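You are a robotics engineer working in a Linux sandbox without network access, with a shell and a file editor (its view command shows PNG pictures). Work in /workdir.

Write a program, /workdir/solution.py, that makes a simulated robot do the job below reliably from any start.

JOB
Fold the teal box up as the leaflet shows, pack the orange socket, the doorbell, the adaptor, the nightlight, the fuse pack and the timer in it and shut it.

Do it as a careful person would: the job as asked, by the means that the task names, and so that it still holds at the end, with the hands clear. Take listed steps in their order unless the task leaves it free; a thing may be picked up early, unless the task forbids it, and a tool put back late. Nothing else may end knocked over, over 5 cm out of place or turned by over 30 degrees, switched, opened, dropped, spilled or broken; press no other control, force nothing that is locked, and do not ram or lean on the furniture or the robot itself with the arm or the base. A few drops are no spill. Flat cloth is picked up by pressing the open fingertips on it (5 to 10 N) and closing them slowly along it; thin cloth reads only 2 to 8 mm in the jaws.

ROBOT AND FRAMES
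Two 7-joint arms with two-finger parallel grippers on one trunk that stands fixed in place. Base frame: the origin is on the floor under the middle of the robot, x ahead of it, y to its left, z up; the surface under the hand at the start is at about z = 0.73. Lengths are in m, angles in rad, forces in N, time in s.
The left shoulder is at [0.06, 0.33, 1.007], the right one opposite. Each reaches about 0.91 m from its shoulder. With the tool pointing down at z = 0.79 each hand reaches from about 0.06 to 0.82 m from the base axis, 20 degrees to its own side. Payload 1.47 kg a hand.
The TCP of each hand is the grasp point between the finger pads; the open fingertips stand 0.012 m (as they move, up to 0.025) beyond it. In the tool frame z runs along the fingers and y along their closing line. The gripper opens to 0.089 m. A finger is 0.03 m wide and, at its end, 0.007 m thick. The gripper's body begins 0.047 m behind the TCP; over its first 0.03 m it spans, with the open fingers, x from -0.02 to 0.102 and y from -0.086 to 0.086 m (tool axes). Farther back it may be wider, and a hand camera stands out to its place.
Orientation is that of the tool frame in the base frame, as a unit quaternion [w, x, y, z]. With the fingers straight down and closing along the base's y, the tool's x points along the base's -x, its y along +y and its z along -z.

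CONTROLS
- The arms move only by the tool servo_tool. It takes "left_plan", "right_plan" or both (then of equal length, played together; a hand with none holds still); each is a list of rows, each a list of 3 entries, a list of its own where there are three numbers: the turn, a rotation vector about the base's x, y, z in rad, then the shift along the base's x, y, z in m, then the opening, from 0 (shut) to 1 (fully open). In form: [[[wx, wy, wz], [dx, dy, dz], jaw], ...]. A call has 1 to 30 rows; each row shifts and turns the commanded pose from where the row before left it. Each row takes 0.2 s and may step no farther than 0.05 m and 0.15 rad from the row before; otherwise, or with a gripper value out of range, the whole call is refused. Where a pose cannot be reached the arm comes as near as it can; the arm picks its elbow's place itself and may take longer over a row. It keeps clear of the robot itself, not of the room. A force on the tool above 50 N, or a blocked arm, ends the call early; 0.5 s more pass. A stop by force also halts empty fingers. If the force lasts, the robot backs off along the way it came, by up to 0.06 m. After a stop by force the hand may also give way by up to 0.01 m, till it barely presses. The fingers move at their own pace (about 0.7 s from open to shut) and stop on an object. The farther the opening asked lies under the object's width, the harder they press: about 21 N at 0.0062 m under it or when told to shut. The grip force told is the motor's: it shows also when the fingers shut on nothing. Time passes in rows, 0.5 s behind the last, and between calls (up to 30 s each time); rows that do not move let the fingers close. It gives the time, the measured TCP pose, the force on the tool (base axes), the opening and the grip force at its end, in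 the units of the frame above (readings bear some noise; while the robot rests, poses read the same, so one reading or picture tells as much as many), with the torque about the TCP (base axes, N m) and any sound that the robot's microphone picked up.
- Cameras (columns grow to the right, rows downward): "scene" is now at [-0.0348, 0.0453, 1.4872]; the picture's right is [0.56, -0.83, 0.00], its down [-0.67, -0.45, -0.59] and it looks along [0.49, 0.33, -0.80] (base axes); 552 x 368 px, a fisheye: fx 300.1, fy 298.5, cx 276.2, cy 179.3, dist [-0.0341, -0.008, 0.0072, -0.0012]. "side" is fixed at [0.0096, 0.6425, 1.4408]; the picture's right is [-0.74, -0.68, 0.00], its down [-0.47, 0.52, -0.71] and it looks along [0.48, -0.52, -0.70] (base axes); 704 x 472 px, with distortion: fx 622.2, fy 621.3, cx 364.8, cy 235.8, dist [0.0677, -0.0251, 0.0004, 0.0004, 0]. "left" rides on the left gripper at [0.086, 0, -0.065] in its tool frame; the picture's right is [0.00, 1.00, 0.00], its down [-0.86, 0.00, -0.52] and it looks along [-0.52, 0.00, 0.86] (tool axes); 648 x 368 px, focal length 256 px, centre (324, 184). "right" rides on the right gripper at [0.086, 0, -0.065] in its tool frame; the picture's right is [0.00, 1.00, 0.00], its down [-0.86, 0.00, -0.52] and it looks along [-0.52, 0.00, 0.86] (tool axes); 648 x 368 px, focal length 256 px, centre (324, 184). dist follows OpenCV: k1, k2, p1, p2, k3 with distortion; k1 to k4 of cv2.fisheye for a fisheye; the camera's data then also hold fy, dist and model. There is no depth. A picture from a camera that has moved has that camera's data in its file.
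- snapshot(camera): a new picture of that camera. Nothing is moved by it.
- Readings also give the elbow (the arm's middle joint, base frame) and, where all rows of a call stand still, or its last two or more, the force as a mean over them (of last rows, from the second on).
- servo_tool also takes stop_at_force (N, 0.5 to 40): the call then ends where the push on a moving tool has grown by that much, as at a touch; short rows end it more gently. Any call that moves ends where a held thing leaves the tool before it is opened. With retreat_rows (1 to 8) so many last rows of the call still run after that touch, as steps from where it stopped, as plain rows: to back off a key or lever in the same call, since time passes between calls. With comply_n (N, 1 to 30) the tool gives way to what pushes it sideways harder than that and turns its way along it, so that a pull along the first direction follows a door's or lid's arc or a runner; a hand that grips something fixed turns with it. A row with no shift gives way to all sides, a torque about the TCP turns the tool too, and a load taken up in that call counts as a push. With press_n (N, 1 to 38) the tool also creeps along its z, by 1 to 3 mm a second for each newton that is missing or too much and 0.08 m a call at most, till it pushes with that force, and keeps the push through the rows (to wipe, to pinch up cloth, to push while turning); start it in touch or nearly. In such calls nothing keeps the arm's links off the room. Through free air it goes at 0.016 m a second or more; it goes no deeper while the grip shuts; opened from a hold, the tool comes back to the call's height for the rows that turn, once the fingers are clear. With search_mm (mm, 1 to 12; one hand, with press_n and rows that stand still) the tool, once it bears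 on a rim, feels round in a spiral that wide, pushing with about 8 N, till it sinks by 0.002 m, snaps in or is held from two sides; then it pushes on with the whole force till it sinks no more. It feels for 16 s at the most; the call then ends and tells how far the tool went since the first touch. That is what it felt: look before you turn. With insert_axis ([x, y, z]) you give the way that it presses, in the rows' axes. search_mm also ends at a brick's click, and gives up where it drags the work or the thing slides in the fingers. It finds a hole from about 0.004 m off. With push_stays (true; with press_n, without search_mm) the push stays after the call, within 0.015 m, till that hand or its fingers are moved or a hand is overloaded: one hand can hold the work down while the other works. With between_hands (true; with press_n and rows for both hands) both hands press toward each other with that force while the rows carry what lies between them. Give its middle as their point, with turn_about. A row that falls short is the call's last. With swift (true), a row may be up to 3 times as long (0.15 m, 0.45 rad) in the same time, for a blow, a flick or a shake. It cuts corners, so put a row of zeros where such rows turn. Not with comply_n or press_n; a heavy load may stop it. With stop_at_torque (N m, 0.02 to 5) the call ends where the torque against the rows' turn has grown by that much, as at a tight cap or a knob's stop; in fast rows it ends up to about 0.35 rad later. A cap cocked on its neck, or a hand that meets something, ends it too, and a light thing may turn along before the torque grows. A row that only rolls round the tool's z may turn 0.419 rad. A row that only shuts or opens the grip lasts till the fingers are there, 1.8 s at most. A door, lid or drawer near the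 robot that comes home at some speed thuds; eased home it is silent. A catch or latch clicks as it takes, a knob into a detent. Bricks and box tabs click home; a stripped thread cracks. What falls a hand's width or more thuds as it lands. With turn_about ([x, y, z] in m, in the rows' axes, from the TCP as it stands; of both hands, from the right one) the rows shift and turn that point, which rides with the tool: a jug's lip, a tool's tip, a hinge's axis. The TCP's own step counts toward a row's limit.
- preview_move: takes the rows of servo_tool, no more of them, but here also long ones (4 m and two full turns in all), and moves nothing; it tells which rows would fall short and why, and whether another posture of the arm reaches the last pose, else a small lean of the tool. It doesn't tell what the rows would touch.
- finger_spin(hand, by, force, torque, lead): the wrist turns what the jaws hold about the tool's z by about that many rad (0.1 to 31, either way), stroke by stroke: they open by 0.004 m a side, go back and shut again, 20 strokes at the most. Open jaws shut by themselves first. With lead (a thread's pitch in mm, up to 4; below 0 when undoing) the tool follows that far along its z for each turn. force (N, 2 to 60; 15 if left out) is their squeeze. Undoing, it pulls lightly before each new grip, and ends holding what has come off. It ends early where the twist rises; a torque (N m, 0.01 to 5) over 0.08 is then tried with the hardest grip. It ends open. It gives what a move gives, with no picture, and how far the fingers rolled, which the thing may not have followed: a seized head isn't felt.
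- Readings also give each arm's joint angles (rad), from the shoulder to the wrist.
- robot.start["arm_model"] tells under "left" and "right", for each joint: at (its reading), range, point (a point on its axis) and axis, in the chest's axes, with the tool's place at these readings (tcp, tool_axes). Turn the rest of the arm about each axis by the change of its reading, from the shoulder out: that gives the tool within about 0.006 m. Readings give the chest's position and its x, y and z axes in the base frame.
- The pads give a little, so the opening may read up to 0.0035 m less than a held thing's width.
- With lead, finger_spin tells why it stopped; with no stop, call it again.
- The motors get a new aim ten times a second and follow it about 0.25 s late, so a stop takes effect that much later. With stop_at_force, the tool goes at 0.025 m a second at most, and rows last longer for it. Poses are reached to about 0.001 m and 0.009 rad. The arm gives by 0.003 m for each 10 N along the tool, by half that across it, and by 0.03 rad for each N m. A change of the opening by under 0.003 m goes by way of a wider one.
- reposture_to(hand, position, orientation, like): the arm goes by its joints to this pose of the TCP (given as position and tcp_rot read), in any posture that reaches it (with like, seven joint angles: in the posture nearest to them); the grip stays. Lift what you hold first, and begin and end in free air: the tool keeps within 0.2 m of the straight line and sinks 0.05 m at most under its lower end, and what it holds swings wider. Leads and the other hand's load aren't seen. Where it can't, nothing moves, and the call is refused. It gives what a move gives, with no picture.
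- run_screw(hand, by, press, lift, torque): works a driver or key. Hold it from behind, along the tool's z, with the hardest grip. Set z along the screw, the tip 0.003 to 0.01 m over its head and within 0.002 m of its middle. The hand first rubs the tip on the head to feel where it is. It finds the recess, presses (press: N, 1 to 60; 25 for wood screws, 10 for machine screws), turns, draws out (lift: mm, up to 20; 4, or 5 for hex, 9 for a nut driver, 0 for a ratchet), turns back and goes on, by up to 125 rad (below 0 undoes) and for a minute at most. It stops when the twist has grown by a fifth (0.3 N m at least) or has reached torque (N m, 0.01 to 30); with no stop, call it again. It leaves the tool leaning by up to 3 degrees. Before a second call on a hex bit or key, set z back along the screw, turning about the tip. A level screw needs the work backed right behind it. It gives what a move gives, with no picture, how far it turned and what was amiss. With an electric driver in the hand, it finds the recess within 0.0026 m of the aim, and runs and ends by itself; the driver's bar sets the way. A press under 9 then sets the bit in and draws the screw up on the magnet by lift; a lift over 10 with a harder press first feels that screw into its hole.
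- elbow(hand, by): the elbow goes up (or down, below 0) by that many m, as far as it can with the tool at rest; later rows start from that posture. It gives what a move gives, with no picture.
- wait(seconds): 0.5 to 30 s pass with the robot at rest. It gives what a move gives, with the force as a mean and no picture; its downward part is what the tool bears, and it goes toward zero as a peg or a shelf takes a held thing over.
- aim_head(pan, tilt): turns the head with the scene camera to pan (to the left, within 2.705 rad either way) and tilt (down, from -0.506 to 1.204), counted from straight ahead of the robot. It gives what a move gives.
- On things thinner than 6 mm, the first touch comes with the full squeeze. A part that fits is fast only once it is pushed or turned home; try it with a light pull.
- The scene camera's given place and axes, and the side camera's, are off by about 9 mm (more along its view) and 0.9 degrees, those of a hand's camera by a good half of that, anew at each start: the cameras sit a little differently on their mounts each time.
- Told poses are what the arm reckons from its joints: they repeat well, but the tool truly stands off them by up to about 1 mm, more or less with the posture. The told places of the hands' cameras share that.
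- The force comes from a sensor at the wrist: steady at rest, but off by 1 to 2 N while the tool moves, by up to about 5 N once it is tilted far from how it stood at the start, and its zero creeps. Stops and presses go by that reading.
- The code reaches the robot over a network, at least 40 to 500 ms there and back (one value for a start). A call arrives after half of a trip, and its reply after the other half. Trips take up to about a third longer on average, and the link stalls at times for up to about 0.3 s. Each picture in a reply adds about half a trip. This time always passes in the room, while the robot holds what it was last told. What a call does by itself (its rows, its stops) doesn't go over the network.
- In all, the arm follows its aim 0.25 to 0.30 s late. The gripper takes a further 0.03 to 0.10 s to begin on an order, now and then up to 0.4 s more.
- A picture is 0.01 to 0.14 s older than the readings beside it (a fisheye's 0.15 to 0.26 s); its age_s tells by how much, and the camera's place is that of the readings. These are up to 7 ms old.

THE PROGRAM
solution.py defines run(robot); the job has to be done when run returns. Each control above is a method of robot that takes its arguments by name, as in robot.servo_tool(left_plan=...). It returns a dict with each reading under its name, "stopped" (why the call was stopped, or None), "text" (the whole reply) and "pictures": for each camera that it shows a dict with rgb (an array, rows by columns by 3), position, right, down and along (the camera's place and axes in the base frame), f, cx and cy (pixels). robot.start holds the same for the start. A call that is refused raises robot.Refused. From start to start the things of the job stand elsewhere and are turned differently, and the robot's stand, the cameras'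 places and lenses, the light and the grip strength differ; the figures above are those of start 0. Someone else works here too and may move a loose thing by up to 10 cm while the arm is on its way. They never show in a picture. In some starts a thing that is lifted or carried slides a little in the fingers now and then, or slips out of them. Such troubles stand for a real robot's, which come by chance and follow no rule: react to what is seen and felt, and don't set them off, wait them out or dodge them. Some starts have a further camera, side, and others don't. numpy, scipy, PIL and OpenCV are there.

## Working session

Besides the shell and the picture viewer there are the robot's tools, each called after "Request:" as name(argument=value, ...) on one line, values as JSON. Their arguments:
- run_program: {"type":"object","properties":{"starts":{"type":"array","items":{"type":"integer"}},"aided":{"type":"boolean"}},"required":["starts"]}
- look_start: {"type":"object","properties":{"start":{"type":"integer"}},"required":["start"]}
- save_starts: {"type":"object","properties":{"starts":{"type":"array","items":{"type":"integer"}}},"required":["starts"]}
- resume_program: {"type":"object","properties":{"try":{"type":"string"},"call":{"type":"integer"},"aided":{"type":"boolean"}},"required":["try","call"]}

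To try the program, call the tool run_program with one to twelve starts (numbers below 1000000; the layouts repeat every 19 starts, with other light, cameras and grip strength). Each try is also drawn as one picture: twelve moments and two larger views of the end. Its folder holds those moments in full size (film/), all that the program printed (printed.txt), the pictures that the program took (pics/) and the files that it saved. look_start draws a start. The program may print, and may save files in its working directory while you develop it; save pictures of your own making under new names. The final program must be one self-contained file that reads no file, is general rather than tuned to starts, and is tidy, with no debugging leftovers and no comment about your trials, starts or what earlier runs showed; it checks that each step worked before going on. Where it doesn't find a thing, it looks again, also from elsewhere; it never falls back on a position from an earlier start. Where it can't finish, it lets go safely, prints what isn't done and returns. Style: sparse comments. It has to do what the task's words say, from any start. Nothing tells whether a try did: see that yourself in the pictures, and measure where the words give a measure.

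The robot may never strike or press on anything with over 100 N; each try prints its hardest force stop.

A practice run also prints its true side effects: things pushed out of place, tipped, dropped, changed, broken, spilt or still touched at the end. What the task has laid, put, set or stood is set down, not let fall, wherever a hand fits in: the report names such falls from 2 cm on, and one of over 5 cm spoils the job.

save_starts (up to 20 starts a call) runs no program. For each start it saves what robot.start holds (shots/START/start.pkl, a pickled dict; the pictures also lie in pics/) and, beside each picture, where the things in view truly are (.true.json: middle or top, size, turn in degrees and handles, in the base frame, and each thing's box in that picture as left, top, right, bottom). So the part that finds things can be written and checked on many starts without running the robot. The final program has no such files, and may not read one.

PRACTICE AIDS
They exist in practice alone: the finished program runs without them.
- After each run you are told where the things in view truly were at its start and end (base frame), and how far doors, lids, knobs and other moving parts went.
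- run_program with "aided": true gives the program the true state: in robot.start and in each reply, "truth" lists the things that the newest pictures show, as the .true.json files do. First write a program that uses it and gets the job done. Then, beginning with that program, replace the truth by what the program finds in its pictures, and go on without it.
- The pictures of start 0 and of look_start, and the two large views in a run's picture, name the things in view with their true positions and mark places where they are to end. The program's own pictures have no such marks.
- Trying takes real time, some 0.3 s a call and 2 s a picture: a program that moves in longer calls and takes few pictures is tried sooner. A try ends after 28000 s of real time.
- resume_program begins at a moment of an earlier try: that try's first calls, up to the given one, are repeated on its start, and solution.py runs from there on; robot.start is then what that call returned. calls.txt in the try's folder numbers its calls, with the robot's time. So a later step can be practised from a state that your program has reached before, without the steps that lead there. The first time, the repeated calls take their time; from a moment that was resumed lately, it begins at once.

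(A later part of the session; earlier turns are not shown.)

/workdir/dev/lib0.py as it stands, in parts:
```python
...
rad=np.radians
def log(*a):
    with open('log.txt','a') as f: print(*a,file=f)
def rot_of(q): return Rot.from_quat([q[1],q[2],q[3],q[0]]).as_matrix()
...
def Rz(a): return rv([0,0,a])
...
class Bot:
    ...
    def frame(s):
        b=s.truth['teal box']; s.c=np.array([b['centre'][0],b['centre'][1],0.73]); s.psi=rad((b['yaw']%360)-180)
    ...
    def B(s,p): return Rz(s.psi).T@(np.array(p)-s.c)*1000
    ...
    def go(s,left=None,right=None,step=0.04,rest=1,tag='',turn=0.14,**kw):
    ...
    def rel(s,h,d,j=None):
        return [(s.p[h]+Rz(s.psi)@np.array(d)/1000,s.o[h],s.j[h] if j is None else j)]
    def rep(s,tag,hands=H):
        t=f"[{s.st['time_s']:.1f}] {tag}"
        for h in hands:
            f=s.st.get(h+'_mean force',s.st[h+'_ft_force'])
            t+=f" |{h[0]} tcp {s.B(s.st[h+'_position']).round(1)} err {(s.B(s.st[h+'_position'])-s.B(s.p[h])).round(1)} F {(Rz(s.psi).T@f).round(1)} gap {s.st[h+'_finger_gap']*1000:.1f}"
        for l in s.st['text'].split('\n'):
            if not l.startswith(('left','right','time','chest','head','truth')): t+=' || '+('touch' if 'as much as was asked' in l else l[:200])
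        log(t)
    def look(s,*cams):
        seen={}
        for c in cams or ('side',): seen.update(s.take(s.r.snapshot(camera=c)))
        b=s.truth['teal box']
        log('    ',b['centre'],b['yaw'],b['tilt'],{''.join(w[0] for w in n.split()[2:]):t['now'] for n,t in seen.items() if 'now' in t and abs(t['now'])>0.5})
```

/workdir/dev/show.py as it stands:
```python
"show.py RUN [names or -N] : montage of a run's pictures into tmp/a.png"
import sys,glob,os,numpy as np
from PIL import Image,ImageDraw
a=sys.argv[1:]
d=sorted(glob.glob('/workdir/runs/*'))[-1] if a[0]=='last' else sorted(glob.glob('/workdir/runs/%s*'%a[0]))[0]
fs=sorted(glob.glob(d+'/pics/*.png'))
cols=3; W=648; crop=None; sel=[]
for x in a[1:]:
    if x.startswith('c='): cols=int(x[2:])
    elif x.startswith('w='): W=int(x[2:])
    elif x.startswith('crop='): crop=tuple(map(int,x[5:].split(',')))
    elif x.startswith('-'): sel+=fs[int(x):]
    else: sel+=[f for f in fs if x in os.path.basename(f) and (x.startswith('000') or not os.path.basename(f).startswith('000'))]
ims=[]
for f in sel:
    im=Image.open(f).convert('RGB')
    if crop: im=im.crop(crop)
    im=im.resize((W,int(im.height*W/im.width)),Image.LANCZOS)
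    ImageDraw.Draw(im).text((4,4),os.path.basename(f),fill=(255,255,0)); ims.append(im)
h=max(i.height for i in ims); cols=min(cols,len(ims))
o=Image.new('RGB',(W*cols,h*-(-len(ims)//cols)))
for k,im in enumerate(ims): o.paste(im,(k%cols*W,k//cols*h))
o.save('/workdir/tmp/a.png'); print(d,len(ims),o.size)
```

```bash
/workdir/dev/L
```

```text
[8.3] up |l tcp [99.6 150.5 198.1] err [-0.4 0.5 -1.9] F [-0.2 -0.3 -0.3] gap 44.7 |r tcp [-99.5 -149.8 200.2] err [0.5 0.2 0.2] F [0.2 -0.4 -0.1] gap 44.1
[10.7] over |l tcp [127. 0.9 38. ] err [-1.3 0.6 -2.1] F [0.4 0.1 -0.1] gap 44.7 |r tcp [-127.4 -0.4 40.2] err [0.9 -0.1 0.1] F [-0.4 -0.2 0. ] gap 44.1
[12.1] touch |l tcp [127.9 1.4 31.3] err [0. 0. 0.] F [-0.5 0.1 2. ] gap 44.4 || touch
tip [146.5496 1.0111 3.1868]
[13.5] touch |r tcp [-126.8 -0.5 30.8] err [0. 0. 0.] F [-0.6 -0.9 1.9] gap 44.4 || touch
tip [-145.5903 -0.257 2.763 ]
[14.6] |l tcp [127.9 1.4 31.4] err [0. 0. -0.3] F [-0.2 -0.2 0.6] gap 44.4 |r tcp [-126.9 -0.2 30.9] err [-0.1 0.3 -0.3] F [-0.5 -0.4 0.8] gap 44.4
[16.4] 0,0 |l tcp [121.7 1.1 31.8] err [0.8 -0.3 0.1] F [1.7 -0.2 -0.3] gap 45.3 |r tcp [-121.3 -0.2 30.9] err [-1.5 0.3 -0.3] F [-1.9 -0.1 0.4] gap 44.7
[17.6] 3,0 |l tcp [121.8 2.7 32.4] err [3.9 1.3 0.7] F [5.3 -0.1 -0.1] gap 45.9 |r tcp [-119.6 -0.2 30.7] err [-2.7 0.4 -0.5] F [-6.4 0.3 1.6] gap 45.6
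[19.1] 4,3 |l tcp [121.6 2.6 36.1] err [4.7 1.3 1.4] F [6.3 -0. -0.2] gap 45.9 |r tcp [-119. -0.9 32.5] err [-3.2 -0.4 -1.7] F [-6.8 0.2 -0.3] gap 45.6
 [0.423, -0.035, 0.735] -174.0 1 {}
[20.8] 6,7 |l tcp [121.6 3.3 40.7] err [6.6 2. 2. ] F [8.1 -0.4 0. ] gap 46.8 |r tcp [-118.5 -1.2 36.3] err [-4.6 -0.6 -1.9] F [-8.4 -0.3 -0.7] gap 46.5
 [0.424, -0.035, 0.739] -174.0 1 {}
[22.7] 7.5,13 |l tcp [121.4 4.6 47.2] err [8. 3.3 2.5] F [9.6 0.3 -0.1] gap 46.8 |r tcp [-118.2 -1.3 41.8] err [-5.8 -0.8 -2.4] F [-9.7 -0.4 -0.7] gap 46.5
 [0.424, -0.034, 0.744] -174.0 2 {'rs': 1.2, 'ls': 1.2, 'bw': -0.7}
[25.3] 10,22 |l tcp [121.1 5.1 56.8] err [10.2 3.7 3.1] F [12.7 -0.1 0.1] gap 48.0 |r tcp [-116.6 -0.8 50.5] err [-6.8 -0.3 -2.7] F [-12.9 -0.2 -0.6] gap 47.1
 [0.424, -0.033, 0.751] -174.0 3 {'rs': 4.8, 'ls': 4.8, 'bw': -0.9}
[27.4] 16,30 |l tcp [105. 1.7 61.5] err [0.1 0.3 -0.2] F [0.2 -0.1 0.2] gap 44.7 |r tcp [-104.3 -0.5 61.2] err [-0.5 0. 0. ] F [-0.3 0.3 -0.1] gap 44.4
 [0.433, -0.034, 0.732] -173.0 0 {'ls': 12.4}
[29.5] 26,36 |l tcp [94.7 1.9 67.5] err [-0.2 0.5 -0.2] F [0.1 -0.3 0.3] gap 44.7 |r tcp [-94.1 -0.5 67.3] err [-0.3 0. 0.1] F [-0.2 -0.2 -0.4] gap 44.4
 [0.433, -0.034, 0.732] -173.0 0 {'ls': 12.4}
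[32.4] 48.5,36 |l tcp [72.6 2. 67.9] err [0.2 0.6 0.2] F [0.2 -0.1 0.4] gap 44.7 |r tcp [-71.5 -0.7 66.9] err [-0.2 -0.1 -0.3] F [-0.2 0.2 -0. ] gap 44.4
 [0.433, -0.034, 0.732] -173.0 0 {'ls': 12.4}
[33.9] 48.5 |l tcp [72.7 2. 67.8] err [0.3 0.6 0.1] F [0.2 -0.2 0.3] gap 44.7 |r tcp [-71.6 -0.6 66.9] err [-0.3 -0. -0.3] F [-0.3 -0. -0.1] gap 44.4
 [0.433, -0.034, 0.732] -173.0 0 {'ls': 12.4}
[36.1] back |l tcp [97.6 1.6 67.9] err [0.2 0.2 0.2] F [0.1 -0.4 0.3] gap 44.7 |r tcp [-96.8 -1.3 67.6] err [-0.4 -0.7 0.4] F [-0.1 0.1 -0.3] gap 44.4
 [0.433, -0.034, 0.732] -173.0 0 {'ls': 12.4}
[38.8] 55 |l tcp [65.9 1.2 67.7] err [-0.1 -0.2 0. ] F [0.1 -0.1 0.2] gap 44.7 |r tcp [-65.4 -1. 67.4] err [-0.6 -0.5 0.2] F [-0.2 -0.1 -0.3] gap 44.4
 [0.433, -0.034, 0.732] -173.0 0 {'ls': 12.4}
[41.1] back |l tcp [91.1 1.6 67.6] err [0.2 0.2 -0.1] F [0.1 -0. 0.2] gap 44.7 |r tcp [-90.7 -0.2 67.4] err [-0.8 0.3 0.2] F [-0.3 -0.1 -0.2] gap 44.4
 [0.433, -0.034, 0.732] -173.0 0 {'ls': 12.4}
[43.8] 62 |l tcp [59.1 1.3 68. ] err [0.2 -0.1 0.3] F [-0.2 0.3 0.3] gap 44.7 |r tcp [-58.3 -0.3 67.1] err [-0.5 0.2 -0.1] F [-0.5 0.3 0.1] gap 44.4
 [0.433, -0.034, 0.732] -173.0 0 {'ls': 12.4}
[46.0] back |l tcp [83.5 1. 68.2] err [-0.4 -0.3 0.5] F [-0.1 -0.2 0.5] gap 44.7 |r tcp [-82.9 -0.5 67.5] err [-0. 0.1 0.3] F [-0.1 -0.1 -0. ] gap 44.4
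 [0.433, -0.034, 0.732] -173.0 0 {'ls': 12.4}
[48.7] 69 |l tcp [51.8 1.5 68.3] err [-0.1 0.1 0.6] F [0.1 0.1 0.2] gap 44.7 |r tcp [-50.8 -0.2 67.1] err [0. 0.4 -0.1] F [-0.6 0.3 -0.1] gap 44.4
 [0.433, -0.034, 0.732] -173.0 0 {'ls': 12.4}
[51.0] back |l tcp [76.8 1.4 68. ] err [-0.1 0.1 0.3] F [0.3 -0.2 0.4] gap 44.7 |r tcp [-76. -0.6 67.7] err [-0.2 -0. 0.5] F [-0.2 -0.1 -0.1] gap 44.4
 [0.433, -0.034, 0.732] -173.0 0 {'ls': 12.4}
[53.7] 76 |l tcp [44.7 1.5 68.5] err [-0.2 0.2 0.8] F [0.2 -0.1 -0.2] gap 44.7 |r tcp [-43.7 -0.4 67.2] err [0.1 0.2 0. ] F [-0.2 -0.3 -0.2] gap 44.4
 [0.433, -0.034, 0.732] -173.0 0 {'ls': 12.4}
[56.0] back |l tcp [69.7 1.2 67.7] err [-0.2 -0.1 0. ] F [0. -0.1 0.1] gap 44.7 |r tcp [-68.9 0.2 67.3] err [-0.1 0.8 0.1] F [-0.2 -0.1 -0.1] gap 44.4
 [0.433, -0.034, 0.732] -173.0 0 {'ls': 12.4}
 [0.433, -0.034, 0.732] -173.0 0 {'ls': 12.4}
 [0.433, -0.034, 0.732] -173.0 0 {'ls': 12.4}
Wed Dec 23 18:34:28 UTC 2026
```

```bash
cd /workdir; cat >> dev/lib0.py <<'E'
def tipz(gap): return 12+np.sqrt(55**2-(gap/2-8.9)**2)-42.04
def corner(j,sx=-1,sy=-1): return np.array([15.*sx,44.4*j*sy,tipz(88.8*j)-1.5])
sg={'left':1,'right':-1}
E
cat > dev/e1.py <<'E'
def run(robot):
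    b=Bot(robot); b.frame()
    P=b.pose
    J=0.5; tip=corner(J)
    O=lambda h,l=8:(-90*sg[h],l*sg[h],35*sg[h])
    T=lambda h:b.B(b.st[h+'_position']+rot_of(b.st[h+'_tcp_rot'])@np.array(tip)/1000)
    F=lambda h:Rz(b.psi).T@b.st[h+'_ft_force']
    both=lambda f,**k:b.go(left=f('left'),right=f('right'),**k)
    both(lambda h:[(*P((100*sg[h],150*sg[h],200),(-90*sg[h],0,0)),J)],tag='up')
    both(lambda h:[(*P((147*sg[h],0,60),O(h),tip),J),(*P((147*sg[h],0,12),O(h),tip),J)],tag='over')
    for h in H:
        b.go(**{h:b.rel(h,(0,0,-20))},tag='touch',stop_at_force=3)
    both(lambda h:b.rel(h,(0,0,0.3)))
    p0={h:b.p[h].copy() for h in H}; z0={h:T(h)[2] for h in H}
    D=lambda h,x,z:(p0[h]+Rz(b.psi)@np.array([-sg[h]*(7+x),0,z])/1000,b.o[h],J)
    x=0; dz={h:0 for h in H}; last=0
    arc=lambda z:48.5-np.sqrt(48.5**2-z*z)
    for f,z in [(0,0),(8,0),(12,0),(14,5),(19,7),(21,9),(21,13),(20,18),(17,24),(13,30),(10,35)]:
        f0=(F('left')[0]-F('right')[0])/2
        if f: x+=(f-f0)/1.5+arc(z)-arc(last)
        last=z
        both(lambda h:[D(h,x,z+dz[h])],step=0.01,rest=0,tag=f'{f},{z} x{x:.1f}')
        log(T('left').round(1),T('right').round(1))
        for h in H: dz[h]+=0.7*(z-(T(h)[2]-z0[h]))*(z>0)
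        if z in (9,18,35): b.look('side')
    for x in (49,56,63,70,77):
        both(lambda h:[D(h,x,35)],step=0.005,rest=2,tag=f'{x}')
        b.look('side')
        both(lambda h:[D(h,x-28,35)],step=0.005,rest=2,tag=f'back')
        b.look('side')
    robot.wait(seconds=30)
    b.look('side')
E
cat dev/lib0.py dev/e1.py > solution.py
```

```text
(no output)
```

Request:
run_program(starts=[9], aided=true)

```text
start 9: the program ran to its end; ended at 83 s after 42 calls; force stops 0; side effects: none; picture: runs/011_start9/film.png
truly, at the start (base frame, m): teal box middle [0.422, -0.035, 0.731], turned -175.0 degrees; orange socket middle [0.419, 0.262, 0.74], turned -180.0 degrees; teal box inside top [0.422, -0.037, 0.733], turned -175.0 degrees; doorbell middle [0.429, 0.384, 0.74], turned -91.0 degrees; adaptor middle [0.618, 0.311, 0.74], turned -179.0 degrees; nightlight middle [0.321, 0.336, 0.74], turned 120.0 degrees; fuse pack middle [0.469, 0.206, 0.74], turned -88.0 degrees; timer middle [0.543, 0.212, 0.74], turned 88.0 degrees; teal box left side middle [0.538, -0.025, 0.731], turned to 0.0 degrees (shut 90.0, open 0.0); teal box front wall middle [0.413, 0.063, 0.731], turned to -0.0 degrees (shut 90.0, open 0.0); teal box back wall middle [0.431, -0.133, 0.731], turned to -0.0 degrees (shut 90.0, open 0.0); teal box left front ear middle [0.529, 0.075, 0.731], turned to -0.0 degrees (shut 90.0, open 0.0); teal box left back ear middle [0.546, -0.122, 0.731], turned to 0.0 degrees (shut 90.0, open 0.0); teal box wall top middle [0.411, 0.091, 0.731], turned to -0.0 degrees (shut 90.0, open 0.0); teal box inner wall middle [0.408, 0.118, 0.731], turned to -0.0 degrees (shut 90.0, open 0.0); teal box right side middle [0.306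, -0.045, 0.731], turned to 0.0 degrees (shut 90.0, open 0.0)
truly, at the end (base frame, m): teal box middle [0.462, -0.038, 0.731], turned -179.0 degrees; orange socket middle [0.419, 0.262, 0.74], turned -180.0 degrees; teal box inside top [0.462, -0.039, 0.733], turned -179.0 degrees; doorbell middle [0.429, 0.384, 0.74], turned -91.0 degrees; adaptor middle [0.618, 0.311, 0.74], turned -179.0 degrees; nightlight middle [0.321, 0.336, 0.74], turned 120.0 degrees; fuse pack middle [0.469, 0.206, 0.74], turned -88.0 degrees; timer middle [0.543, 0.212, 0.74], turned 88.0 degrees; teal box right side middle [0.352, -0.04, 0.748], turned to 41.3 degrees (shut 90.0, open 0.0); teal box left side middle [0.573, -0.035, 0.747], turned to 38.3 degrees (shut 90.0, open 0.0); teal box right back ear middle [0.354, -0.138, 0.748], turned to 0.0 degrees (shut 90.0, open 0.0); teal box front wall middle [0.46, 0.061, 0.732], turned to 0.0 degrees (shut 90.0, open 0.0); teal box right front ear middle [0.35, 0.06, 0.748], turned to 0.0 degrees (shut 90.0, open 0.0); teal box left front ear middle [0.57, 0.065, 0.747], turned to 0.0 degrees (shut 90.0, open 0.0); teal box back wall middle [0.464, -0.136, 0.731], turned to -0.0 degrees (shut 90.0, open 0.0); teal box wall top middle [0.459, 0.089, 0.732], turned to -0.0 degrees (shut 90.0, open 0.0)
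truly, parts that move: teal box left side turns from 90 (shut) to 0 (open) degrees: 0 at the start, 0 to 75.7 on the way, 38.3 at the end; teal box front wall turns from 90 (shut) to 0 (open) degrees: -0 at the start, -0 to 0.1 on the way, 0 at the end; teal box back wall turns from 90 (shut) to 0 (open) degrees: -0 at the start, -0.3 to 0.1 on the way, -0 at the end; teal box left front ear turns from 90 (shut) to 0 (open) degrees: -0 at the start, -0 to -0 on the way, 0 at the end; teal box left back ear turns from 90 (shut) to 0 (open) degrees: 0 at the start, 0 to 0 on the way, 0 at the end; teal box wall top turns from 90 (shut) to 0 (open) degrees: -0 at the start, -0 to -0 on the way, -0 at the end; teal box inner wall turns from 90 (shut) to 0 (open) degrees: -0 at the start, -0 to -0 on the way, -0 at the end; teal box right side turns from 90 (shut) to 0 (open) degrees: 0 at the start, 0 to 89.8 on the way, 41.3 at the end
```

```bash
/workdir/dev/L | tail -n +6 | sed 's/tcp [^]]*\] //g; s/gap [0-9.]*//g'
```

```text
[15.7] 0,0 x0.0 |l err [1. 0.1 -0.1] F [1.1 -0.2 -0.2]  |r err [-0.9 0.3 -0.2] F [-1.4 -0.2 0.3] 
[140. 0.8 2.4] [-140.5 0.4 1.8]
[16.6] 8,0 x4.5 |l err [5. 1.7 1.1] F [6.1 -0.3 -0.1]  |r err [-3.1 0.6 -0.4] F [-7.5 -0.1 2.8] 
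[139.8 2.5 3.7] [-138.6 0.6 1.8]
[17.5] 12,0 x8.0 |l err [8.5 2.8 2.4] F [9.4 -0.5 0.4]  |r err [-5.4 0.3 -0.7] F [-10.9 0.9 3.9] 
[140. 3.6 5.2] [-137.5 0.3 1.5]
[18.9] 14,5 x10.8 |l err [11.2 3.7 2.5] F [11.9 -0.2 0. ]  |r err [-6.8 -1.1 -2.7] F [-12.4 0.3 -0.4] 
[140.1 4.6 10.4] [-136.2 -1.1 4.6]
[19.8] 19,7 x15.6 |l err [14.6 4.4 3.8] F [16.3 -0. -0.1]  |r err [-9.9 -0.7 -3.9] F [-16.9 -0.4 0.1] 
[139. 5.5 11.6] [-134.6 -0.9 7. ]
[20.7] 21,9 x18.9 |l err [17.5 5.5 5.7] F [19.3 -0.2 1. ]  |r err [-11.3 -0.7 -4.6] F [-20.5 -0.2 0.7] 
[138.8 6.7 14. ] [-132.9 -0.9 9.7]
 [0.425, -0.032, 0.731] -173.0 0 {'rs': 10.0, 'ls': 14.4}
[21.8] 21,13 x20.6 |l err [18.3 5.1 5.9] F [19.6 0.7 2.3]  |r err [-11.5 -0.6 -4.3] F [-20.8 0.2 1.8] 
[137.9 6.2 16.3] [-131.5 -0.9 14.8]
[22.7] 20,18 x22.1 |l err [17.4 5.3 7.8] F [18.7 0.6 4.6]  |r err [-10.9 -0.7 -3.1] F [-20. -1.3 4.2] 
[135.6 6.4 22.4] [-129.2 -1. 21. ]
 [0.425, -0.032, 0.731] -173.0 0 {'rs': 23.9, 'ls': 25.0}
[23.8] 17,24 x23.4 |l err [17. 5.2 7.2] F [17.1 2.3 5.3]  |r err [-9.2 -0.5 -1.7] F [-17.5 -1. 6. ] 
[133.9 6.3 26.2] [-126.2 -0.7 27.5]
[24.7] 13,30 x24.6 |l err [14.6 4.6 6.9] F [14.9 2.3 6.8]  |r err [-7.5 -0.2 -1.4] F [-14.2 -2.4 6.6] 
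[130. 5.7 31.8] [-123.1 -0.4 32.5]
[25.6] 10,35 x26.2 |l err [12. 4.2 6.9] F [11.4 3. 6.9]  |r err [-4.6 0.1 -0.7] F [-11.3 -1.5 6. ] 
[125.9 5.2 36.9] [-118.6 0. 37.6]
 [0.425, -0.033, 0.731] -173.0 0 {'ls': 46.0, 'rs': 48.0}
[28.4] 49 |l err [11.1 1.8 11.1] F [7.6 4.2 17. ]  |r err [-0.6 -0.2 -0.6] F [-2.9 -0.3 3.8] 
 [0.423, -0.034, 0.731] -174.0 0 {'rs': 89.8, 'ls': 75.7}
[31.0] back |l err [-0.2 0.6 -0.1] F [0.1 -0.1 0.1]  |r err [0.7 -0.1 0.3] F [-0.2 -0. -0.3] 
 [0.428, -0.036, 0.732] -176.0 0 {'rs': 50.3, 'ls': 38.6}
[33.7] 56 |l err [-0.3 0.6 0.3] F [0. -0.3 0.6]  |r err [0.4 -0.4 -0.1] F [-0.4 -0.2 -0.1] 
 [0.462, -0.038, 0.731] -179.0 0 {'rs': 41.3, 'ls': 38.3}
[36.2] back |l err [-1.1 0.6 -0.1] F [0.1 -0.4 0.3]  |r err [0.5 -0.1 -0.1] F [-0.1 0. -0.3] 
 [0.462, -0.038, 0.731] -179.0 0 {'rs': 41.3, 'ls': 38.3}
[38.9] 63 |l err [-0.9 1. 0.1] F [0.2 -0.1 0.1]  |r err [1.3 -0.2 -0.4] F [-0.3 -0.1 -0.3] 
 [0.462, -0.038, 0.731] -179.0 0 {'rs': 41.3, 'ls': 38.3}
[41.3] back |l err [-0.9 0.2 0. ] F [0.2 -0. 0.1]  |r err [1.2 -0.5 -0.2] F [-0.1 -0.2 -0.1] 
 [0.462, -0.038, 0.731] -179.0 0 {'rs': 41.3, 'ls': 38.3}
[44.0] 70 |l err [-1. 0.9 -0.5] F [-0.2 -0. 0.5]  |r err [1.3 -1.1 -0.3] F [-0.5 0.2 -0. ] 
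 [0.462, -0.038, 0.731] -179.0 0 {'rs': 41.3, 'ls': 38.3}
[46.5] back |l err [-1.5 1.1 0.5] F [-0.1 -0.2 0.3]  |r err [1.5 -0.8 0. ] F [-0.5 -0.2 -0.2] 
 [0.462, -0.038, 0.731] -179.0 0 {'rs': 41.3, 'ls': 38.3}
[49.2] 77 |l err [-1.4 1.5 0.1] F [0.1 -0. 0.3]  |r err [2.1 -0.5 -0.3] F [-0.5 -0. 0. ] 
 [0.462, -0.038, 0.731] -179.0 0 {'rs': 41.3, 'ls': 38.3}
[51.7] back |l err [-1.8 1.4 0. ] F [-0. -0.1 0.2]  |r err [2.1 -0.7 -0.1] F [-0.2 -0. -0.2] 
 [0.462, -0.038, 0.731] -179.0 0 {'rs': 41.3, 'ls': 38.3}
 [0.462, -0.038, 0.731] -179.0 0 {'rs': 41.3, 'ls': 38.3}
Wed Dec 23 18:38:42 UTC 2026
```

```bash
cd /workdir; cat > dev/s1.py <<'E'
def sides1(b):
    P=b.pose
    J=0.5; tip=corner(J)
    O=lambda h,l=8:(-90*sg[h],l*sg[h],35*sg[h])
    T=lambda h:b.B(b.st[h+'_position']+rot_of(b.st[h+'_tcp_rot'])@np.array(tip)/1000)
    F=lambda h:Rz(b.psi).T@b.st[h+'_ft_force']
    both=lambda f,**k:b.go(left=f('left'),right=f('right'),**k)
    both(lambda h:[(*P((100*sg[h],150*sg[h],200),(-90*sg[h],0,0)),J)],tag='up')
    both(lambda h:[(*P((147*sg[h],0,60),O(h),tip),J),(*P((147*sg[h],0,12),O(h),tip),J)],tag='over')
    for h in H:
        b.go(**{h:b.rel(h,(0,0,-20))},tag='touch',stop_at_force=3)
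    both(lambda h:b.rel(h,(0,0,0.3)))
    p0={h:b.p[h].copy() for h in H}; z0={h:T(h)[2] for h in H}
    D=lambda h,x,z:(p0[h]+Rz(b.psi)@np.array([-sg[h]*(7+x),0,z])/1000,b.o[h],J)
    x=0; dz={h:0 for h in H}; last=0
    arc=lambda z:48.5-np.sqrt(48.5**2-z*z)
    for f,z in [(0,0),(6,0),(10,0),(14,5),(19,7),(21,9),(20,14),(17,20),(13,26),(9,33)]:
        f0=(F('left')[0]-F('right')[0])/2
        if f: x+=(f-f0)/1.5+arc(z)-arc(last)
        last=z
        both(lambda h:[D(h,x,z+dz[h])],step=0.01,rest=0,tag=f'{f},{z} x{x:.1f}')
        for h in H: dz[h]+=0.9*(z-(T(h)[2]-z0[h]))*(f>0)
    b.look('side')
    both(lambda h:[D(h,-7,20)],step=0.01)
    b.look('side'); b.frame()
E
cat > dev/e1.py <<'E'
def run(robot):
    b=Bot(robot); b.frame()
    sides1(b)
    P=b.pose
    both=lambda f,**k:b.go(left=f('left'),right=f('right'),**k)
    J=0.6; tip=corner(J)
    def at(h,a):
        if a<=90:
            u=91.5+48.5*np.cos(rad(a))+1.5*np.sin(rad(a)); z=1.5+48.5*np.sin(rad(a))-10
        else:
            u=91.5+38*np.cos(rad(a))+1.5*np.sin(rad(a)); z=1.5+38*np.sin(rad(a))-1.5*np.cos(rad(a))
        return (*P((u*sg[h],0,max(z,4)),(-90*sg[h],5*sg[h],30*sg[h]),tip),J)
    both(lambda h:[(*P((146*sg[h],0,5),(-90*sg[h],5*sg[h],30*sg[h]),tip),J)])
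    a0=18
    for a in (60,90,105,120,135):
        both(lambda h:[at(h,x) for x in list(np.arange(a0,a,8))+[a]],rest=2,tag=f'a{a}')
        b.look('side')
        a0=a*0.4
        both(lambda h:[at(h,x) for x in list(np.arange(a,a0,-8))+[a0]],rest=2,tag=f'back')
        b.look('side')
    both(lambda h:[at(h,x) for x in list(np.arange(a0,a,8))+[a]],rest=2,tag=f'a{a}')
    for k in range(3):
        b.st=robot.wait(seconds=10); b.rep('hold')
    b.look('side')
    both(lambda h:[at(h,x) for x in list(np.arange(a,a0,-8))+[a0]],rest=2,tag=f'back')
    b.look('side')
    robot.wait(seconds=30)
    b.look('side')
E
cat dev/lib0.py dev/s1.py dev/e1.py > solution.py
```

```text
(no output)
```

Request:
run_program(starts=[9], aided=true)

```text
start 9: the program ran to its end; ended at 129 s after 49 calls; force stops 0; side effects: none; picture: runs/012_start9/film.png
truly, at the start (base frame, m): teal box middle [0.422, -0.035, 0.731], turned -175.0 degrees; orange socket middle [0.419, 0.262, 0.74], turned -180.0 degrees; teal box inside top [0.422, -0.037, 0.733], turned -175.0 degrees; doorbell middle [0.429, 0.384, 0.74], turned -91.0 degrees; adaptor middle [0.618, 0.311, 0.74], turned -179.0 degrees; nightlight middle [0.321, 0.336, 0.74], turned 120.0 degrees; fuse pack middle [0.469, 0.206, 0.74], turned -88.0 degrees; timer middle [0.543, 0.212, 0.74], turned 88.0 degrees; teal box left side middle [0.538, -0.025, 0.731], turned to 0.0 degrees (shut 90.0, open 0.0); teal box front wall middle [0.413, 0.063, 0.731], turned to -0.0 degrees (shut 90.0, open 0.0); teal box back wall middle [0.431, -0.133, 0.731], turned to -0.0 degrees (shut 90.0, open 0.0); teal box left front ear middle [0.529, 0.075, 0.731], turned to -0.0 degrees (shut 90.0, open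 0.0); teal box left back ear middle [0.546, -0.122, 0.731], turned to 0.0 degrees (shut 90.0, open 0.0); teal box wall top middle [0.411, 0.091, 0.731], turned to -0.0 degrees (shut 90.0, open 0.0); teal box inner wall middle [0.408, 0.118, 0.731], turned to -0.0 degrees (shut 90.0, open 0.0); teal box right side middle [0.306, -0.045, 0.731], turned to 0.0 degrees (shut 90.0, open 0.0)
truly, at the end (base frame, m): teal box middle [0.422, -0.037, 0.732], turned -174.0 degrees; orange socket middle [0.419, 0.262, 0.74], turned -180.0 degrees; teal box inside top [0.423, -0.038, 0.733], turned -174.0 degrees; doorbell middle [0.429, 0.384, 0.74], turned -91.0 degrees; adaptor middle [0.618, 0.311, 0.74], turned -179.0 degrees; nightlight middle [0.321, 0.336, 0.74], turned 120.0 degrees; fuse pack middle [0.469, 0.206, 0.74], turned -88.0 degrees; timer middle [0.543, 0.212, 0.74], turned 88.0 degrees; teal box left side middle [0.518, -0.027, 0.756], turned to 79.5 degrees (shut 90.0, open 0.0); teal box right side middle [0.326, -0.046, 0.756], turned to 77.4 degrees (shut 90.0, open 0.0); teal box right front ear middle [0.316, 0.053, 0.755], turned to 0.0 degrees (shut 90.0, open 0.0); teal box left back ear middle [0.528, -0.125, 0.755], turned to -0.8 degrees (shut 90.0, open 0.0); teal box left front ear middle [0.508, 0.073, 0.756], turned to -0.8 degrees (shut 90.0, open 0.0); teal box right back ear middle [0.336, -0.144, 0.755], turned to 0.0 degrees (shut 90.0, open 0.0); teal box front wall middle [0.412, 0.062, 0.732], turned to 0.0 degrees (shut 90.0, open 0.0); teal box back wall middle [0.432, -0.135, 0.731], turned to -0.0 degrees (shut 90.0, open 0.0)
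truly, parts that move: teal box left side turns from 90 (shut) to 0 (open) degrees: 0 at the start, 0 to 134.9 on the way, 79.5 at the end; teal box front wall turns from 90 (shut) to 0 (open) degrees: -0 at the start, -0 to 0.1 on the way, 0 at the end; teal box back wall turns from 90 (shut) to 0 (open) degrees: -0 at the start, -0.4 to 0.2 on the way, -0 at the end; teal box left front ear turns from 90 (shut) to 0 (open) degrees: -0 at the start, -0.8 to -0 on the way, -0.8 at the end; teal box left back ear turns from 90 (shut) to 0 (open) degrees: 0 at the start, -0.8 to 0 on the way, -0.8 at the end; teal box wall top turns from 90 (shut) to 0 (open) degrees: -0 at the start, -0 to -0 on the way, -0 at the end; teal box inner wall turns from 90 (shut) to 0 (open) degrees: -0 at the start, -0 to -0 on the way, -0 at the end; teal box right side turns from 90 (shut) to 0 (open) degrees: 0 at the start, 0 to 130.3 on the way, 77.4 at the end
```

```bash
/workdir/dev/L | tail -n +14 | sed 's/tcp [^]]*\] //g; s/gap [0-9.]*//g'
```

```text
[23.4] 13,26 x20.9 |l err [13.8 3.4 5.6] F [14.1 1.8 4.5]  |r err [-6.9 0.3 -1.6] F [-13.5 -0.8 4.5] 
[24.3] 9,33 x23.0 |l err [11. 3.2 5.6] F [10.7 1.4 5.3]  |r err [-4.5 0.3 -1. ] F [-10.5 -0.4 4.2] 
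 [0.425, -0.033, 0.731] -174.0 0 {'ls': 42.7, 'rs': 44.3}
[26.1] |l err [0.1 0.3 0. ] F [0.2 0.1 0.3]  |r err [-0.3 0.3 -0.6] F [-0.3 0. -0.4] 
 [0.42, -0.035, 0.732] -174.0 0 {'rs': 18.3, 'ls': 17.4}
[27.4] |l err [0.3 -0.4 -0.2] F [-0.1 -0.5 0.1]  |r err [0.2 0.3 -0.7] F [-0.2 0. 0.1] 
[29.9] a60 |l err [3.3 1.2 0.8] F [4.4 -0.5 0.2]  |r err [-2.9 -0.6 -1.1] F [-4.5 0.4 -0.5] 
 [0.422, -0.034, 0.732] -174.0 0 {'rs': 51.7, 'ls': 56.5}
[32.4] back |l err [0.1 0.5 -0.2] F [0.4 -0.1 0.5]  |r err [-0.2 0.1 0.1] F [-0.2 0.2 0. ] 
 [0.42, -0.035, 0.732] -174.0 0 {'ls': 24.3, 'rs': 24.1}
[35.7] a90 |l err [2.8 0.3 0.7] F [3.2 -0.4 -0. ]  |r err [-2. 0. -0.4] F [-3.7 0.4 -0.1] 
 [0.432, -0.034, 0.732] -174.0 0 {'rs': 71.6, 'ls': 102.5}
[38.6] back |l err [0.3 -0.1 -0. ] F [0.1 -0. 0.1]  |r err [-0.3 -0. -0.4] F [0. -0.1 -0.4] 
 [0.426, -0.035, 0.731] -174.0 0 {'ls': 53.0, 'rs': 35.4}
[41.8] a105 |l err [2.7 1.3 0.8] F [3.6 -0.1 -0.1]  |r err [-0.5 0.2 0.8] F [-3.6 0.1 1.4] 
 [0.43, -0.034, 0.733] -174.0 1 {'rs': 88.7, 'ls': 114.3}
[44.9] back |l err [0.1 0.9 0.1] F [-0.2 -0. 0.4]  |r err [0.1 0.1 -0.3] F [-0.2 0. -0.3] 
 [0.427, -0.036, 0.732] -174.0 0 {'ls': 60.5, 'rs': 45.0}
[48.4] a120 |l err [1.9 0.8 0.6] F [3.3 -0.2 0.5]  |r err [-0.1 -0.4 0.4] F [-3.5 -0.2 2.2] 
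 [0.428, -0.035, 0.731] -174.0 0 {'rs': 106.5, 'ls': 125.6}
[51.7] back |l err [0.4 -0. -0.1] F [0.2 -0.1 0.1]  |r err [-0.2 -0.4 -0.2] F [-0.1 0.2 -0.3] 
 [0.426, -0.035, 0.731] -175.0 0 {'ls': 67.4, 'rs': 54.8}
[55.4] a135 |l err [2.9 0.6 1.7] F [3.7 0.9 1.6]  |r err [-0.2 0.2 1.1] F [-2.3 -0.5 2.9] 
 [0.426, -0.035, 0.731] -174.0 0 {'rs': 125.8, 'ls': 134.9, 'lbe': -0.6}
[59.1] back |l err [0.5 -0. -0. ] F [0.2 -0.1 0.2]  |r err [-0.4 -0.1 -0.5] F [-0.1 -0.2 -0.3] 
 [0.425, -0.036, 0.732] -174.0 0 {'ls': 74.0, 'rs': 65.7, 'lbe': -0.8, 'lfe': -0.8}
[62.8] a135 |l err [2.1 0.6 1.3] F [3. 0.6 1.2]  |r err [0.4 -0.4 0.7] F [-2.5 -0.3 2.5] 
[73.4] hold |l err [1.9 0.5 1.3] F [2.9 0.5 1. ]  |r err [0.3 -0.4 0.6] F [-2.1 -0.4 2.5] 
[84.0] hold |l err [1.8 0.5 1.3] F [2.6 0.4 1.2]  |r err [0.1 -0.3 0.6] F [-1.7 -0.7 2.5] 
[94.6] hold |l err [1.7 0.4 1.3] F [2.4 0.3 1.2]  |r err [-0. -0.2 0.6] F [-1.7 -0.7 2.5] 
 [0.423, -0.036, 0.731] -174.0 0 {'rs': 130.3, 'ls': 134.2, 'lbe': -0.8, 'lfe': -0.8}
[98.3] back |l err [-0.4 0.2 0.1] F [-0. -0.2 0.3]  |r err [0.1 -0.1 0.2] F [0. -0.3 -0. ] 
 [0.422, -0.037, 0.732] -174.0 0 {'ls': 79.5, 'rs': 77.4, 'lbe': -0.8, 'lfe': -0.8}
 [0.422, -0.037, 0.732] -174.0 0 {'ls': 79.5, 'rs': 77.4, 'lbe': -0.8, 'lfe': -0.8}
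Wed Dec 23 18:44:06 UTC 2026
```

```bash
cd /workdir
cat >> dev/s1.py <<'E'

def sides2(b,amax=162):
    P=b.pose
    both=lambda f,**k:b.go(left=f('left'),right=f('right'),**k)
    J=0.36; tip=corner(J)
    def at(h,a):
        if a<=90:
            u=91.5+48.5*np.cos(rad(a))+1.5*np.sin(rad(a)); z=1.5+48.5*np.sin(rad(a))-10
            u-=9*np.tan(rad(10))
        else:
            u=91.5+38*np.cos(rad(a))+1.5*np.sin(rad(a)); z=1.5+38*np.sin(rad(a))-1.5*np.cos(rad(a))
        return (*P((u*sg[h],0,max(z,5)),(-90*sg[h],np.interp(a,[0,90,160],[14,10,20])*sg[h],30*sg[h]),tip),J)
    both(lambda h:[(*P((150*sg[h],0,25),(-90*sg[h],14*sg[h],30*sg[h]),tip),J)],rest=3)
    both(lambda h:[(*P((146*sg[h],0,6),(-90*sg[h],14*sg[h],30*sg[h]),tip),J)])
    both(lambda h:[at(h,x) for x in list(np.arange(18,amax,6))+[amax]],rest=2,tag=f'a{amax}')
    b.look('side')
    both(lambda h:[at(h,x) for x in np.arange(amax,65,-8)],rest=2,tag=f'back')
    both(lambda h:b.rel(h,(5*sg[h],0,70)))
    b.look('side'); b.frame()

def ear(b,su,sv,amax=157):
    P=b.pose
    fold,hold=('left','right') if sv>0 else ('right','left')
    oh=(90*sv,0,-30*sv); of=(-90*sv,0,30*sv)
    tipc=(0,0,25)
    b.go(**{hold:[(*P((91.5*su,-40*sv,110),oh,tipc),0.4)],fold:[(*P((110*su,105*sv,110),of,tipc),0)]},tag='over')
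    b.go(**{hold:[(*P((91.5*su,-30*sv,24),oh,tipc),0.4)],fold:[(*P((112*su,105*sv,28),of,tipc),0)]},step=0.02)
    b.go(**{hold:b.rel(hold,(0,0,0),0)},tag='pinch')
    def at(a):
        d=np.array([-su*np.sin(rad(a)),sv*np.cos(rad(a))]); n=np.array([su*np.cos(rad(a)),sv*np.sin(rad(a))])
        c=np.array([91.5*su,71*sv])+36*d
        c=c+n*1.5+np.array([np.tanh(n[0]*4)*9,13*sv*np.tanh(abs(n[1])*2.5)])
        return (*P((c[0],c[1],28),of,tipc),0)
    b.go(**{fold:[at(a) for a in list(np.arange(0,amax,8))+[amax]]},rest=2,tag='ear')
    b.look('side')
    b.go(**{fold:[at(a) for a in np.arange(amax,60,-12)]+[(*P((60*su,115*sv,110),of,tipc),0)]},tag='back')
    b.go(**{hold:b.rel(hold,(0,0,0),0.4)},tag='open')
    b.go(**{hold:[(*P((91.5*su,-40*sv,110),oh,tipc),0.4)]})
    b.look('side'); b.frame()
E
cat > dev/e1.py <<'E'
def run(robot):
    b=Bot(robot); b.frame()
    sides1(b)
    sides2(b)
    for su,sv in [(1,1),(-1,1),(-1,-1),(1,-1)]: ear(b,su,sv)
    b.look('left','right')
E
cat dev/lib0.py dev/s1.py dev/e1.py > solution.py
```

```text
(no output)
```

Request:
run_program(starts=[9], aided=true)

```text
start 9: the program ran to its end; ended at 111 s after 64 calls; force stops 1, the hardest at 52 N; side effects: none; picture: runs/013_start9/film.png
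truly, at the start (base frame, m): teal box middle [0.422, -0.035, 0.731], turned -175.0 degrees; orange socket middle [0.419, 0.262, 0.74], turned -180.0 degrees; teal box inside top [0.422, -0.037, 0.733], turned -175.0 degrees; doorbell middle [0.429, 0.384, 0.74], turned -91.0 degrees; adaptor middle [0.618, 0.311, 0.74], turned -179.0 degrees; nightlight middle [0.321, 0.336, 0.74], turned 120.0 degrees; fuse pack middle [0.469, 0.206, 0.74], turned -88.0 degrees; timer middle [0.543, 0.212, 0.74], turned 88.0 degrees; teal box left side middle [0.538, -0.025, 0.731], turned to 0.0 degrees (shut 90.0, open 0.0); teal box front wall middle [0.413, 0.063, 0.731], turned to -0.0 degrees (shut 90.0, open 0.0); teal box back wall middle [0.431, -0.133, 0.731], turned to -0.0 degrees (shut 90.0, open 0.0); teal box left front ear middle [0.529, 0.075, 0.731], turned to -0.0 degrees (shut 90.0, open 0.0); teal box left back ear middle [0.546, -0.122, 0.731], turned to 0.0 degrees (shut 90.0, open 0.0); teal box wall top middle [0.411, 0.091, 0.731], turned to -0.0 degrees (shut 90.0, open 0.0); teal box inner wall middle [0.408, 0.118, 0.731], turned to -0.0 degrees (shut 90.0, open 0.0); teal box right side middle [0.306, -0.045, 0.731], turned to 0.0 degrees (shut 90.0, open 0.0)
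truly, at the end (base frame, m): teal box middle [0.427, -0.038, 0.732], turned -175.0 degrees; orange socket middle [0.419, 0.262, 0.74], turned -180.0 degrees; teal box inside top [0.428, -0.04, 0.733], turned -175.0 degrees; doorbell middle [0.429, 0.384, 0.74], turned -91.0 degrees; adaptor middle [0.618, 0.311, 0.74], turned -179.0 degrees; nightlight middle [0.321, 0.336, 0.74], turned 120.0 degrees; fuse pack middle [0.469, 0.206, 0.74], turned -88.0 degrees; timer middle [0.543, 0.212, 0.74], turned 88.0 degrees; teal box left back ear middle [0.503, -0.108, 0.761], turned to 79.4 degrees (shut 90.0, open 0.0); teal box left side middle [0.523, -0.03, 0.756], turned to 79.0 degrees (shut 90.0, open 0.0); teal box left front ear middle [0.509, 0.068, 0.757], turned to 11.2 degrees (shut 90.0, open 0.0); teal box back wall middle [0.436, -0.137, 0.732], turned to -0.0 degrees (shut 90.0, open 0.0); teal box left lid wing middle [0.549, -0.224, 0.732], turned to 0.3 degrees (shut 90.0, open 0.0); teal box lid middle [0.443, -0.23, 0.732], turned to 0.0 degrees (shut 90.0, open 0.0); teal box front wall middle [0.419, 0.06, 0.732], turned to 0.0 degrees (shut 90.0, open 0.0); teal box wall top middle [0.417, 0.088, 0.732], turned to 0.4 degrees (shut 90.0, open 0.0)
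truly, parts that move: teal box left side turns from 90 (shut) to 0 (open) degrees: 0 at the start, 0 to 143.9 on the way, 79 at the end; teal box front wall turns from 90 (shut) to 0 (open) degrees: -0 at the start, -2.5 to 3.2 on the way, 0 at the end; teal box back wall turns from 90 (shut) to 0 (open) degrees: -0 at the start, -1.9 to 5.4 on the way, -0 at the end; teal box left front ear turns from 90 (shut) to 0 (open) degrees: -0 at the start, -21.2 to 11.2 on the way, 11.2 at the end; teal box left back ear turns from 90 (shut) to 0 (open) degrees: 0 at the start, -14.3 to 151.1 on the way, 79.4 at the end; teal box wall top turns from 90 (shut) to 0 (open) degrees: -0 at the start, -0 to 0.4 on the way, 0.4 at the end; teal box inner wall turns from 90 (shut) to 0 (open) degrees: -0 at the start, -0 to 0.6 on the way, 0.6 at the end; teal box right side turns from 90 (shut) to 0 (open) degrees: 0 at the start, 0 to 145.3 on the way, 79.1 at the end
```

```bash
cd /workdir; dev/L 300| tail -n +18 | sed 's/tcp [^]]*\] //g' | grep -v -E '^\[[0-9.]*\] (\||back|open|over).*[0-9]$'; python3 dev/show.py last -11 c=4 w=480
```

```text
 [0.421, -0.035, 0.732] -174.0 0 {'rs': 18.0, 'ls': 17.4}
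[35.6] a162 |l err [9.6 -0.3 9.8] F [9. 0.3 13.7] gap 33.6 |r err [-5.5 2. 5.6] F [-17.1 -2.4 19.8] gap 35.1
 [0.425, -0.034, 0.731] -175.0 0 {'rs': 145.3, 'ls': 143.9, 'rfe': -17.3, 'rbe': -17.4, 'lbe': -14.3, 'lfe': -14.1}
 [0.423, -0.036, 0.731] -175.0 0 {'ls': 78.7, 'rs': 78.7, 'lfe': -4.3, 'rfe': -6.1, 'lbe': -4.5, 'rbe': -6.2}
[46.4] pinch |r err [-0.3 0.7 2. ] F [-0.2 -0.9 2.8] gap 5.1
[51.7] ear |l err [9.8 19.5 9.9] F [-4.4 35.7 28.5] gap 0.0
 [0.432, -0.093, 0.734] -164.0 2 {'ls': 95.0, 'lfe': 1.0, 'lbe': -4.5, 'fw': 2.1, 'bw': -1.9}
 [0.425, -0.056, 0.732] -175.0 0 {'ls': 78.8, 'lfe': 11.2, 'lbe': -4.5, 'fw': 0.9, 'rfe': -6.1}
[62.3] |l err [0. 0. 0.] F [-0.4 0.2 0.6] gap 0.0 |r err [0. 0. 0.] F [-0.2 -0.1 0. ] gap 36.0 || stops so far: 1, the hardest at 52 N || stopped in row 6 (left hand): the force on the tool passed its limit at 52 N (the readings are from after t
[63.8] pinch |r err [2. 0.4 3.3] F [0.7 0.4 5.2] gap 3.3 || stops so far: 1, the hardest at 52 N
[69.1] ear |l err [0.7 -0. 0.7] F [0.8 0.7 0.1] gap 0.0 || stops so far: 1, the hardest at 52 N
 [0.428, -0.061, 0.731] -175.0 0 {'rfe': 155.7, 'rs': 89.1, 'rbe': -6.1, 'lfe': 11.2}
[72.6] back |l err [-0.4 -0.3 0.8] F [-0.1 -0.2 0.4] gap 0.0 || stops so far: 1, the hardest at 52 N
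[74.5] open |r err [1.6 0.1 3.3] F [-0.1 -0. -0.1] gap 36.0 || stops so far: 1, the hardest at 52 N
[75.9] |r err [-0.2 -0.9 -0.6] F [0.2 -0.2 -0.3] gap 36.0 || stops so far: 1, the hardest at 52 N
 [0.428, -0.061, 0.731] -175.0 0 {'rs': 79.1, 'rfe': 82.9, 'rbe': -6.1, 'lfe': 11.2}
[77.7] over |l err [0.2 -0.5 0.8] F [0.5 0.1 0.1] gap 36.0 |r err [-0.5 -0.4 0.4] F [0.1 0.1 -0.3] gap 0.0 || stops so far: 1, the hardest at 52 N
[79.7] |l err [-0.2 0.1 0.2] F [0. 0. 0.4] gap 36.0 |r err [4.3 -0.9 8. ] F [-3.7 -1.4 24.3] gap 0.0 || stops so far: 1, the hardest at 52 N
[81.2] pinch |l err [0.3 -0.2 1.2] F [0.1 -0.1 1.8] gap 2.7 || stops so far: 1, the hardest at 52 N
[86.5] ear |r err [10.5 -17.7 8.9] F [4.3 -34.3 22.4] gap 0.0 || stops so far: 1, the hardest at 52 N
 [0.429, 0.005, 0.736] -156.0 4 {'rs': 92.2, 'rbe': -2.6, 'rfe': 82.7, 'fw': -2.5, 'bw': 3.9}
[90.0] back |r err [-0.7 -0.1 -0.7] F [-0.4 0.1 -0.3] gap 0.0 || stops so far: 1, the hardest at 52 N
[91.2] open |l err [0. -0.5 0.3] F [-0.2 -0.3 0.2] gap 36.0 || stops so far: 1, the hardest at 52 N
[93.0] |l err [-0.1 -0.5 0.6] F [-0.1 0.1 0.2] gap 36.0 || stops so far: 1, the hardest at 52 N
 [0.427, -0.043, 0.732] -175.0 0 {'rfe': 82.6, 'rs': 79.1, 'rbe': -4.1}
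[95.1] over |l err [0.4 -0.3 0.9] F [-0.1 -0.4 0.1] gap 36.0 |r err [0.2 1. 0. ] F [-0.1 0.1 -0.1] gap 0.0 || stops so far: 1, the hardest at 52 N
[97.0] |l err [0.4 -0.4 1. ] F [0. 0. -0.2] gap 36.0 |r err [-0.7 0.1 -0.4] F [-0.4 -0.6 0.2] gap 0.0 || stops so far: 1, the hardest at 52 N
[98.2] pinch |l err [0.2 -0.3 5.2] F [-1.9 0.6 6.2] gap 12.3 || stops so far: 1, the hardest at 52 N
[103.5] ear |r err [0. 0. 0.2] F [-0.9 -0.1 0.1] gap 0.0 || stops so far: 1, the hardest at 52 N
 [0.427, -0.038, 0.731] -175.0 0 {'lbe': 150.5, 'ls': 89.1, 'lfe': 11.2}
[107.0] back |r err [-0.3 0.4 0.3] F [-0.3 -0.1 -0.5] gap 0.0 || stops so far: 1, the hardest at 52 N
[108.9] open |l err [1.5 -0. 6.3] F [-0. -0.2 0.2] gap 36.0 || stops so far: 1, the hardest at 52 N
[110.4] |l err [0.3 -0.9 0.7] F [0.2 -0. 0.1] gap 36.0 || stops so far: 1, the hardest at 52 N
 [0.427, -0.038, 0.732] -175.0 0 {'lbe': 79.4, 'ls': 79.0, 'lfe': 11.2}
 [0.427, -0.038, 0.732] -175.0 0 {'lbe': 79.4, 'ls': 79.0, 'lfe': 11.2}
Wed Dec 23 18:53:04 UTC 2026
/workdir/runs/013_start9 11 (1920, 963)
```

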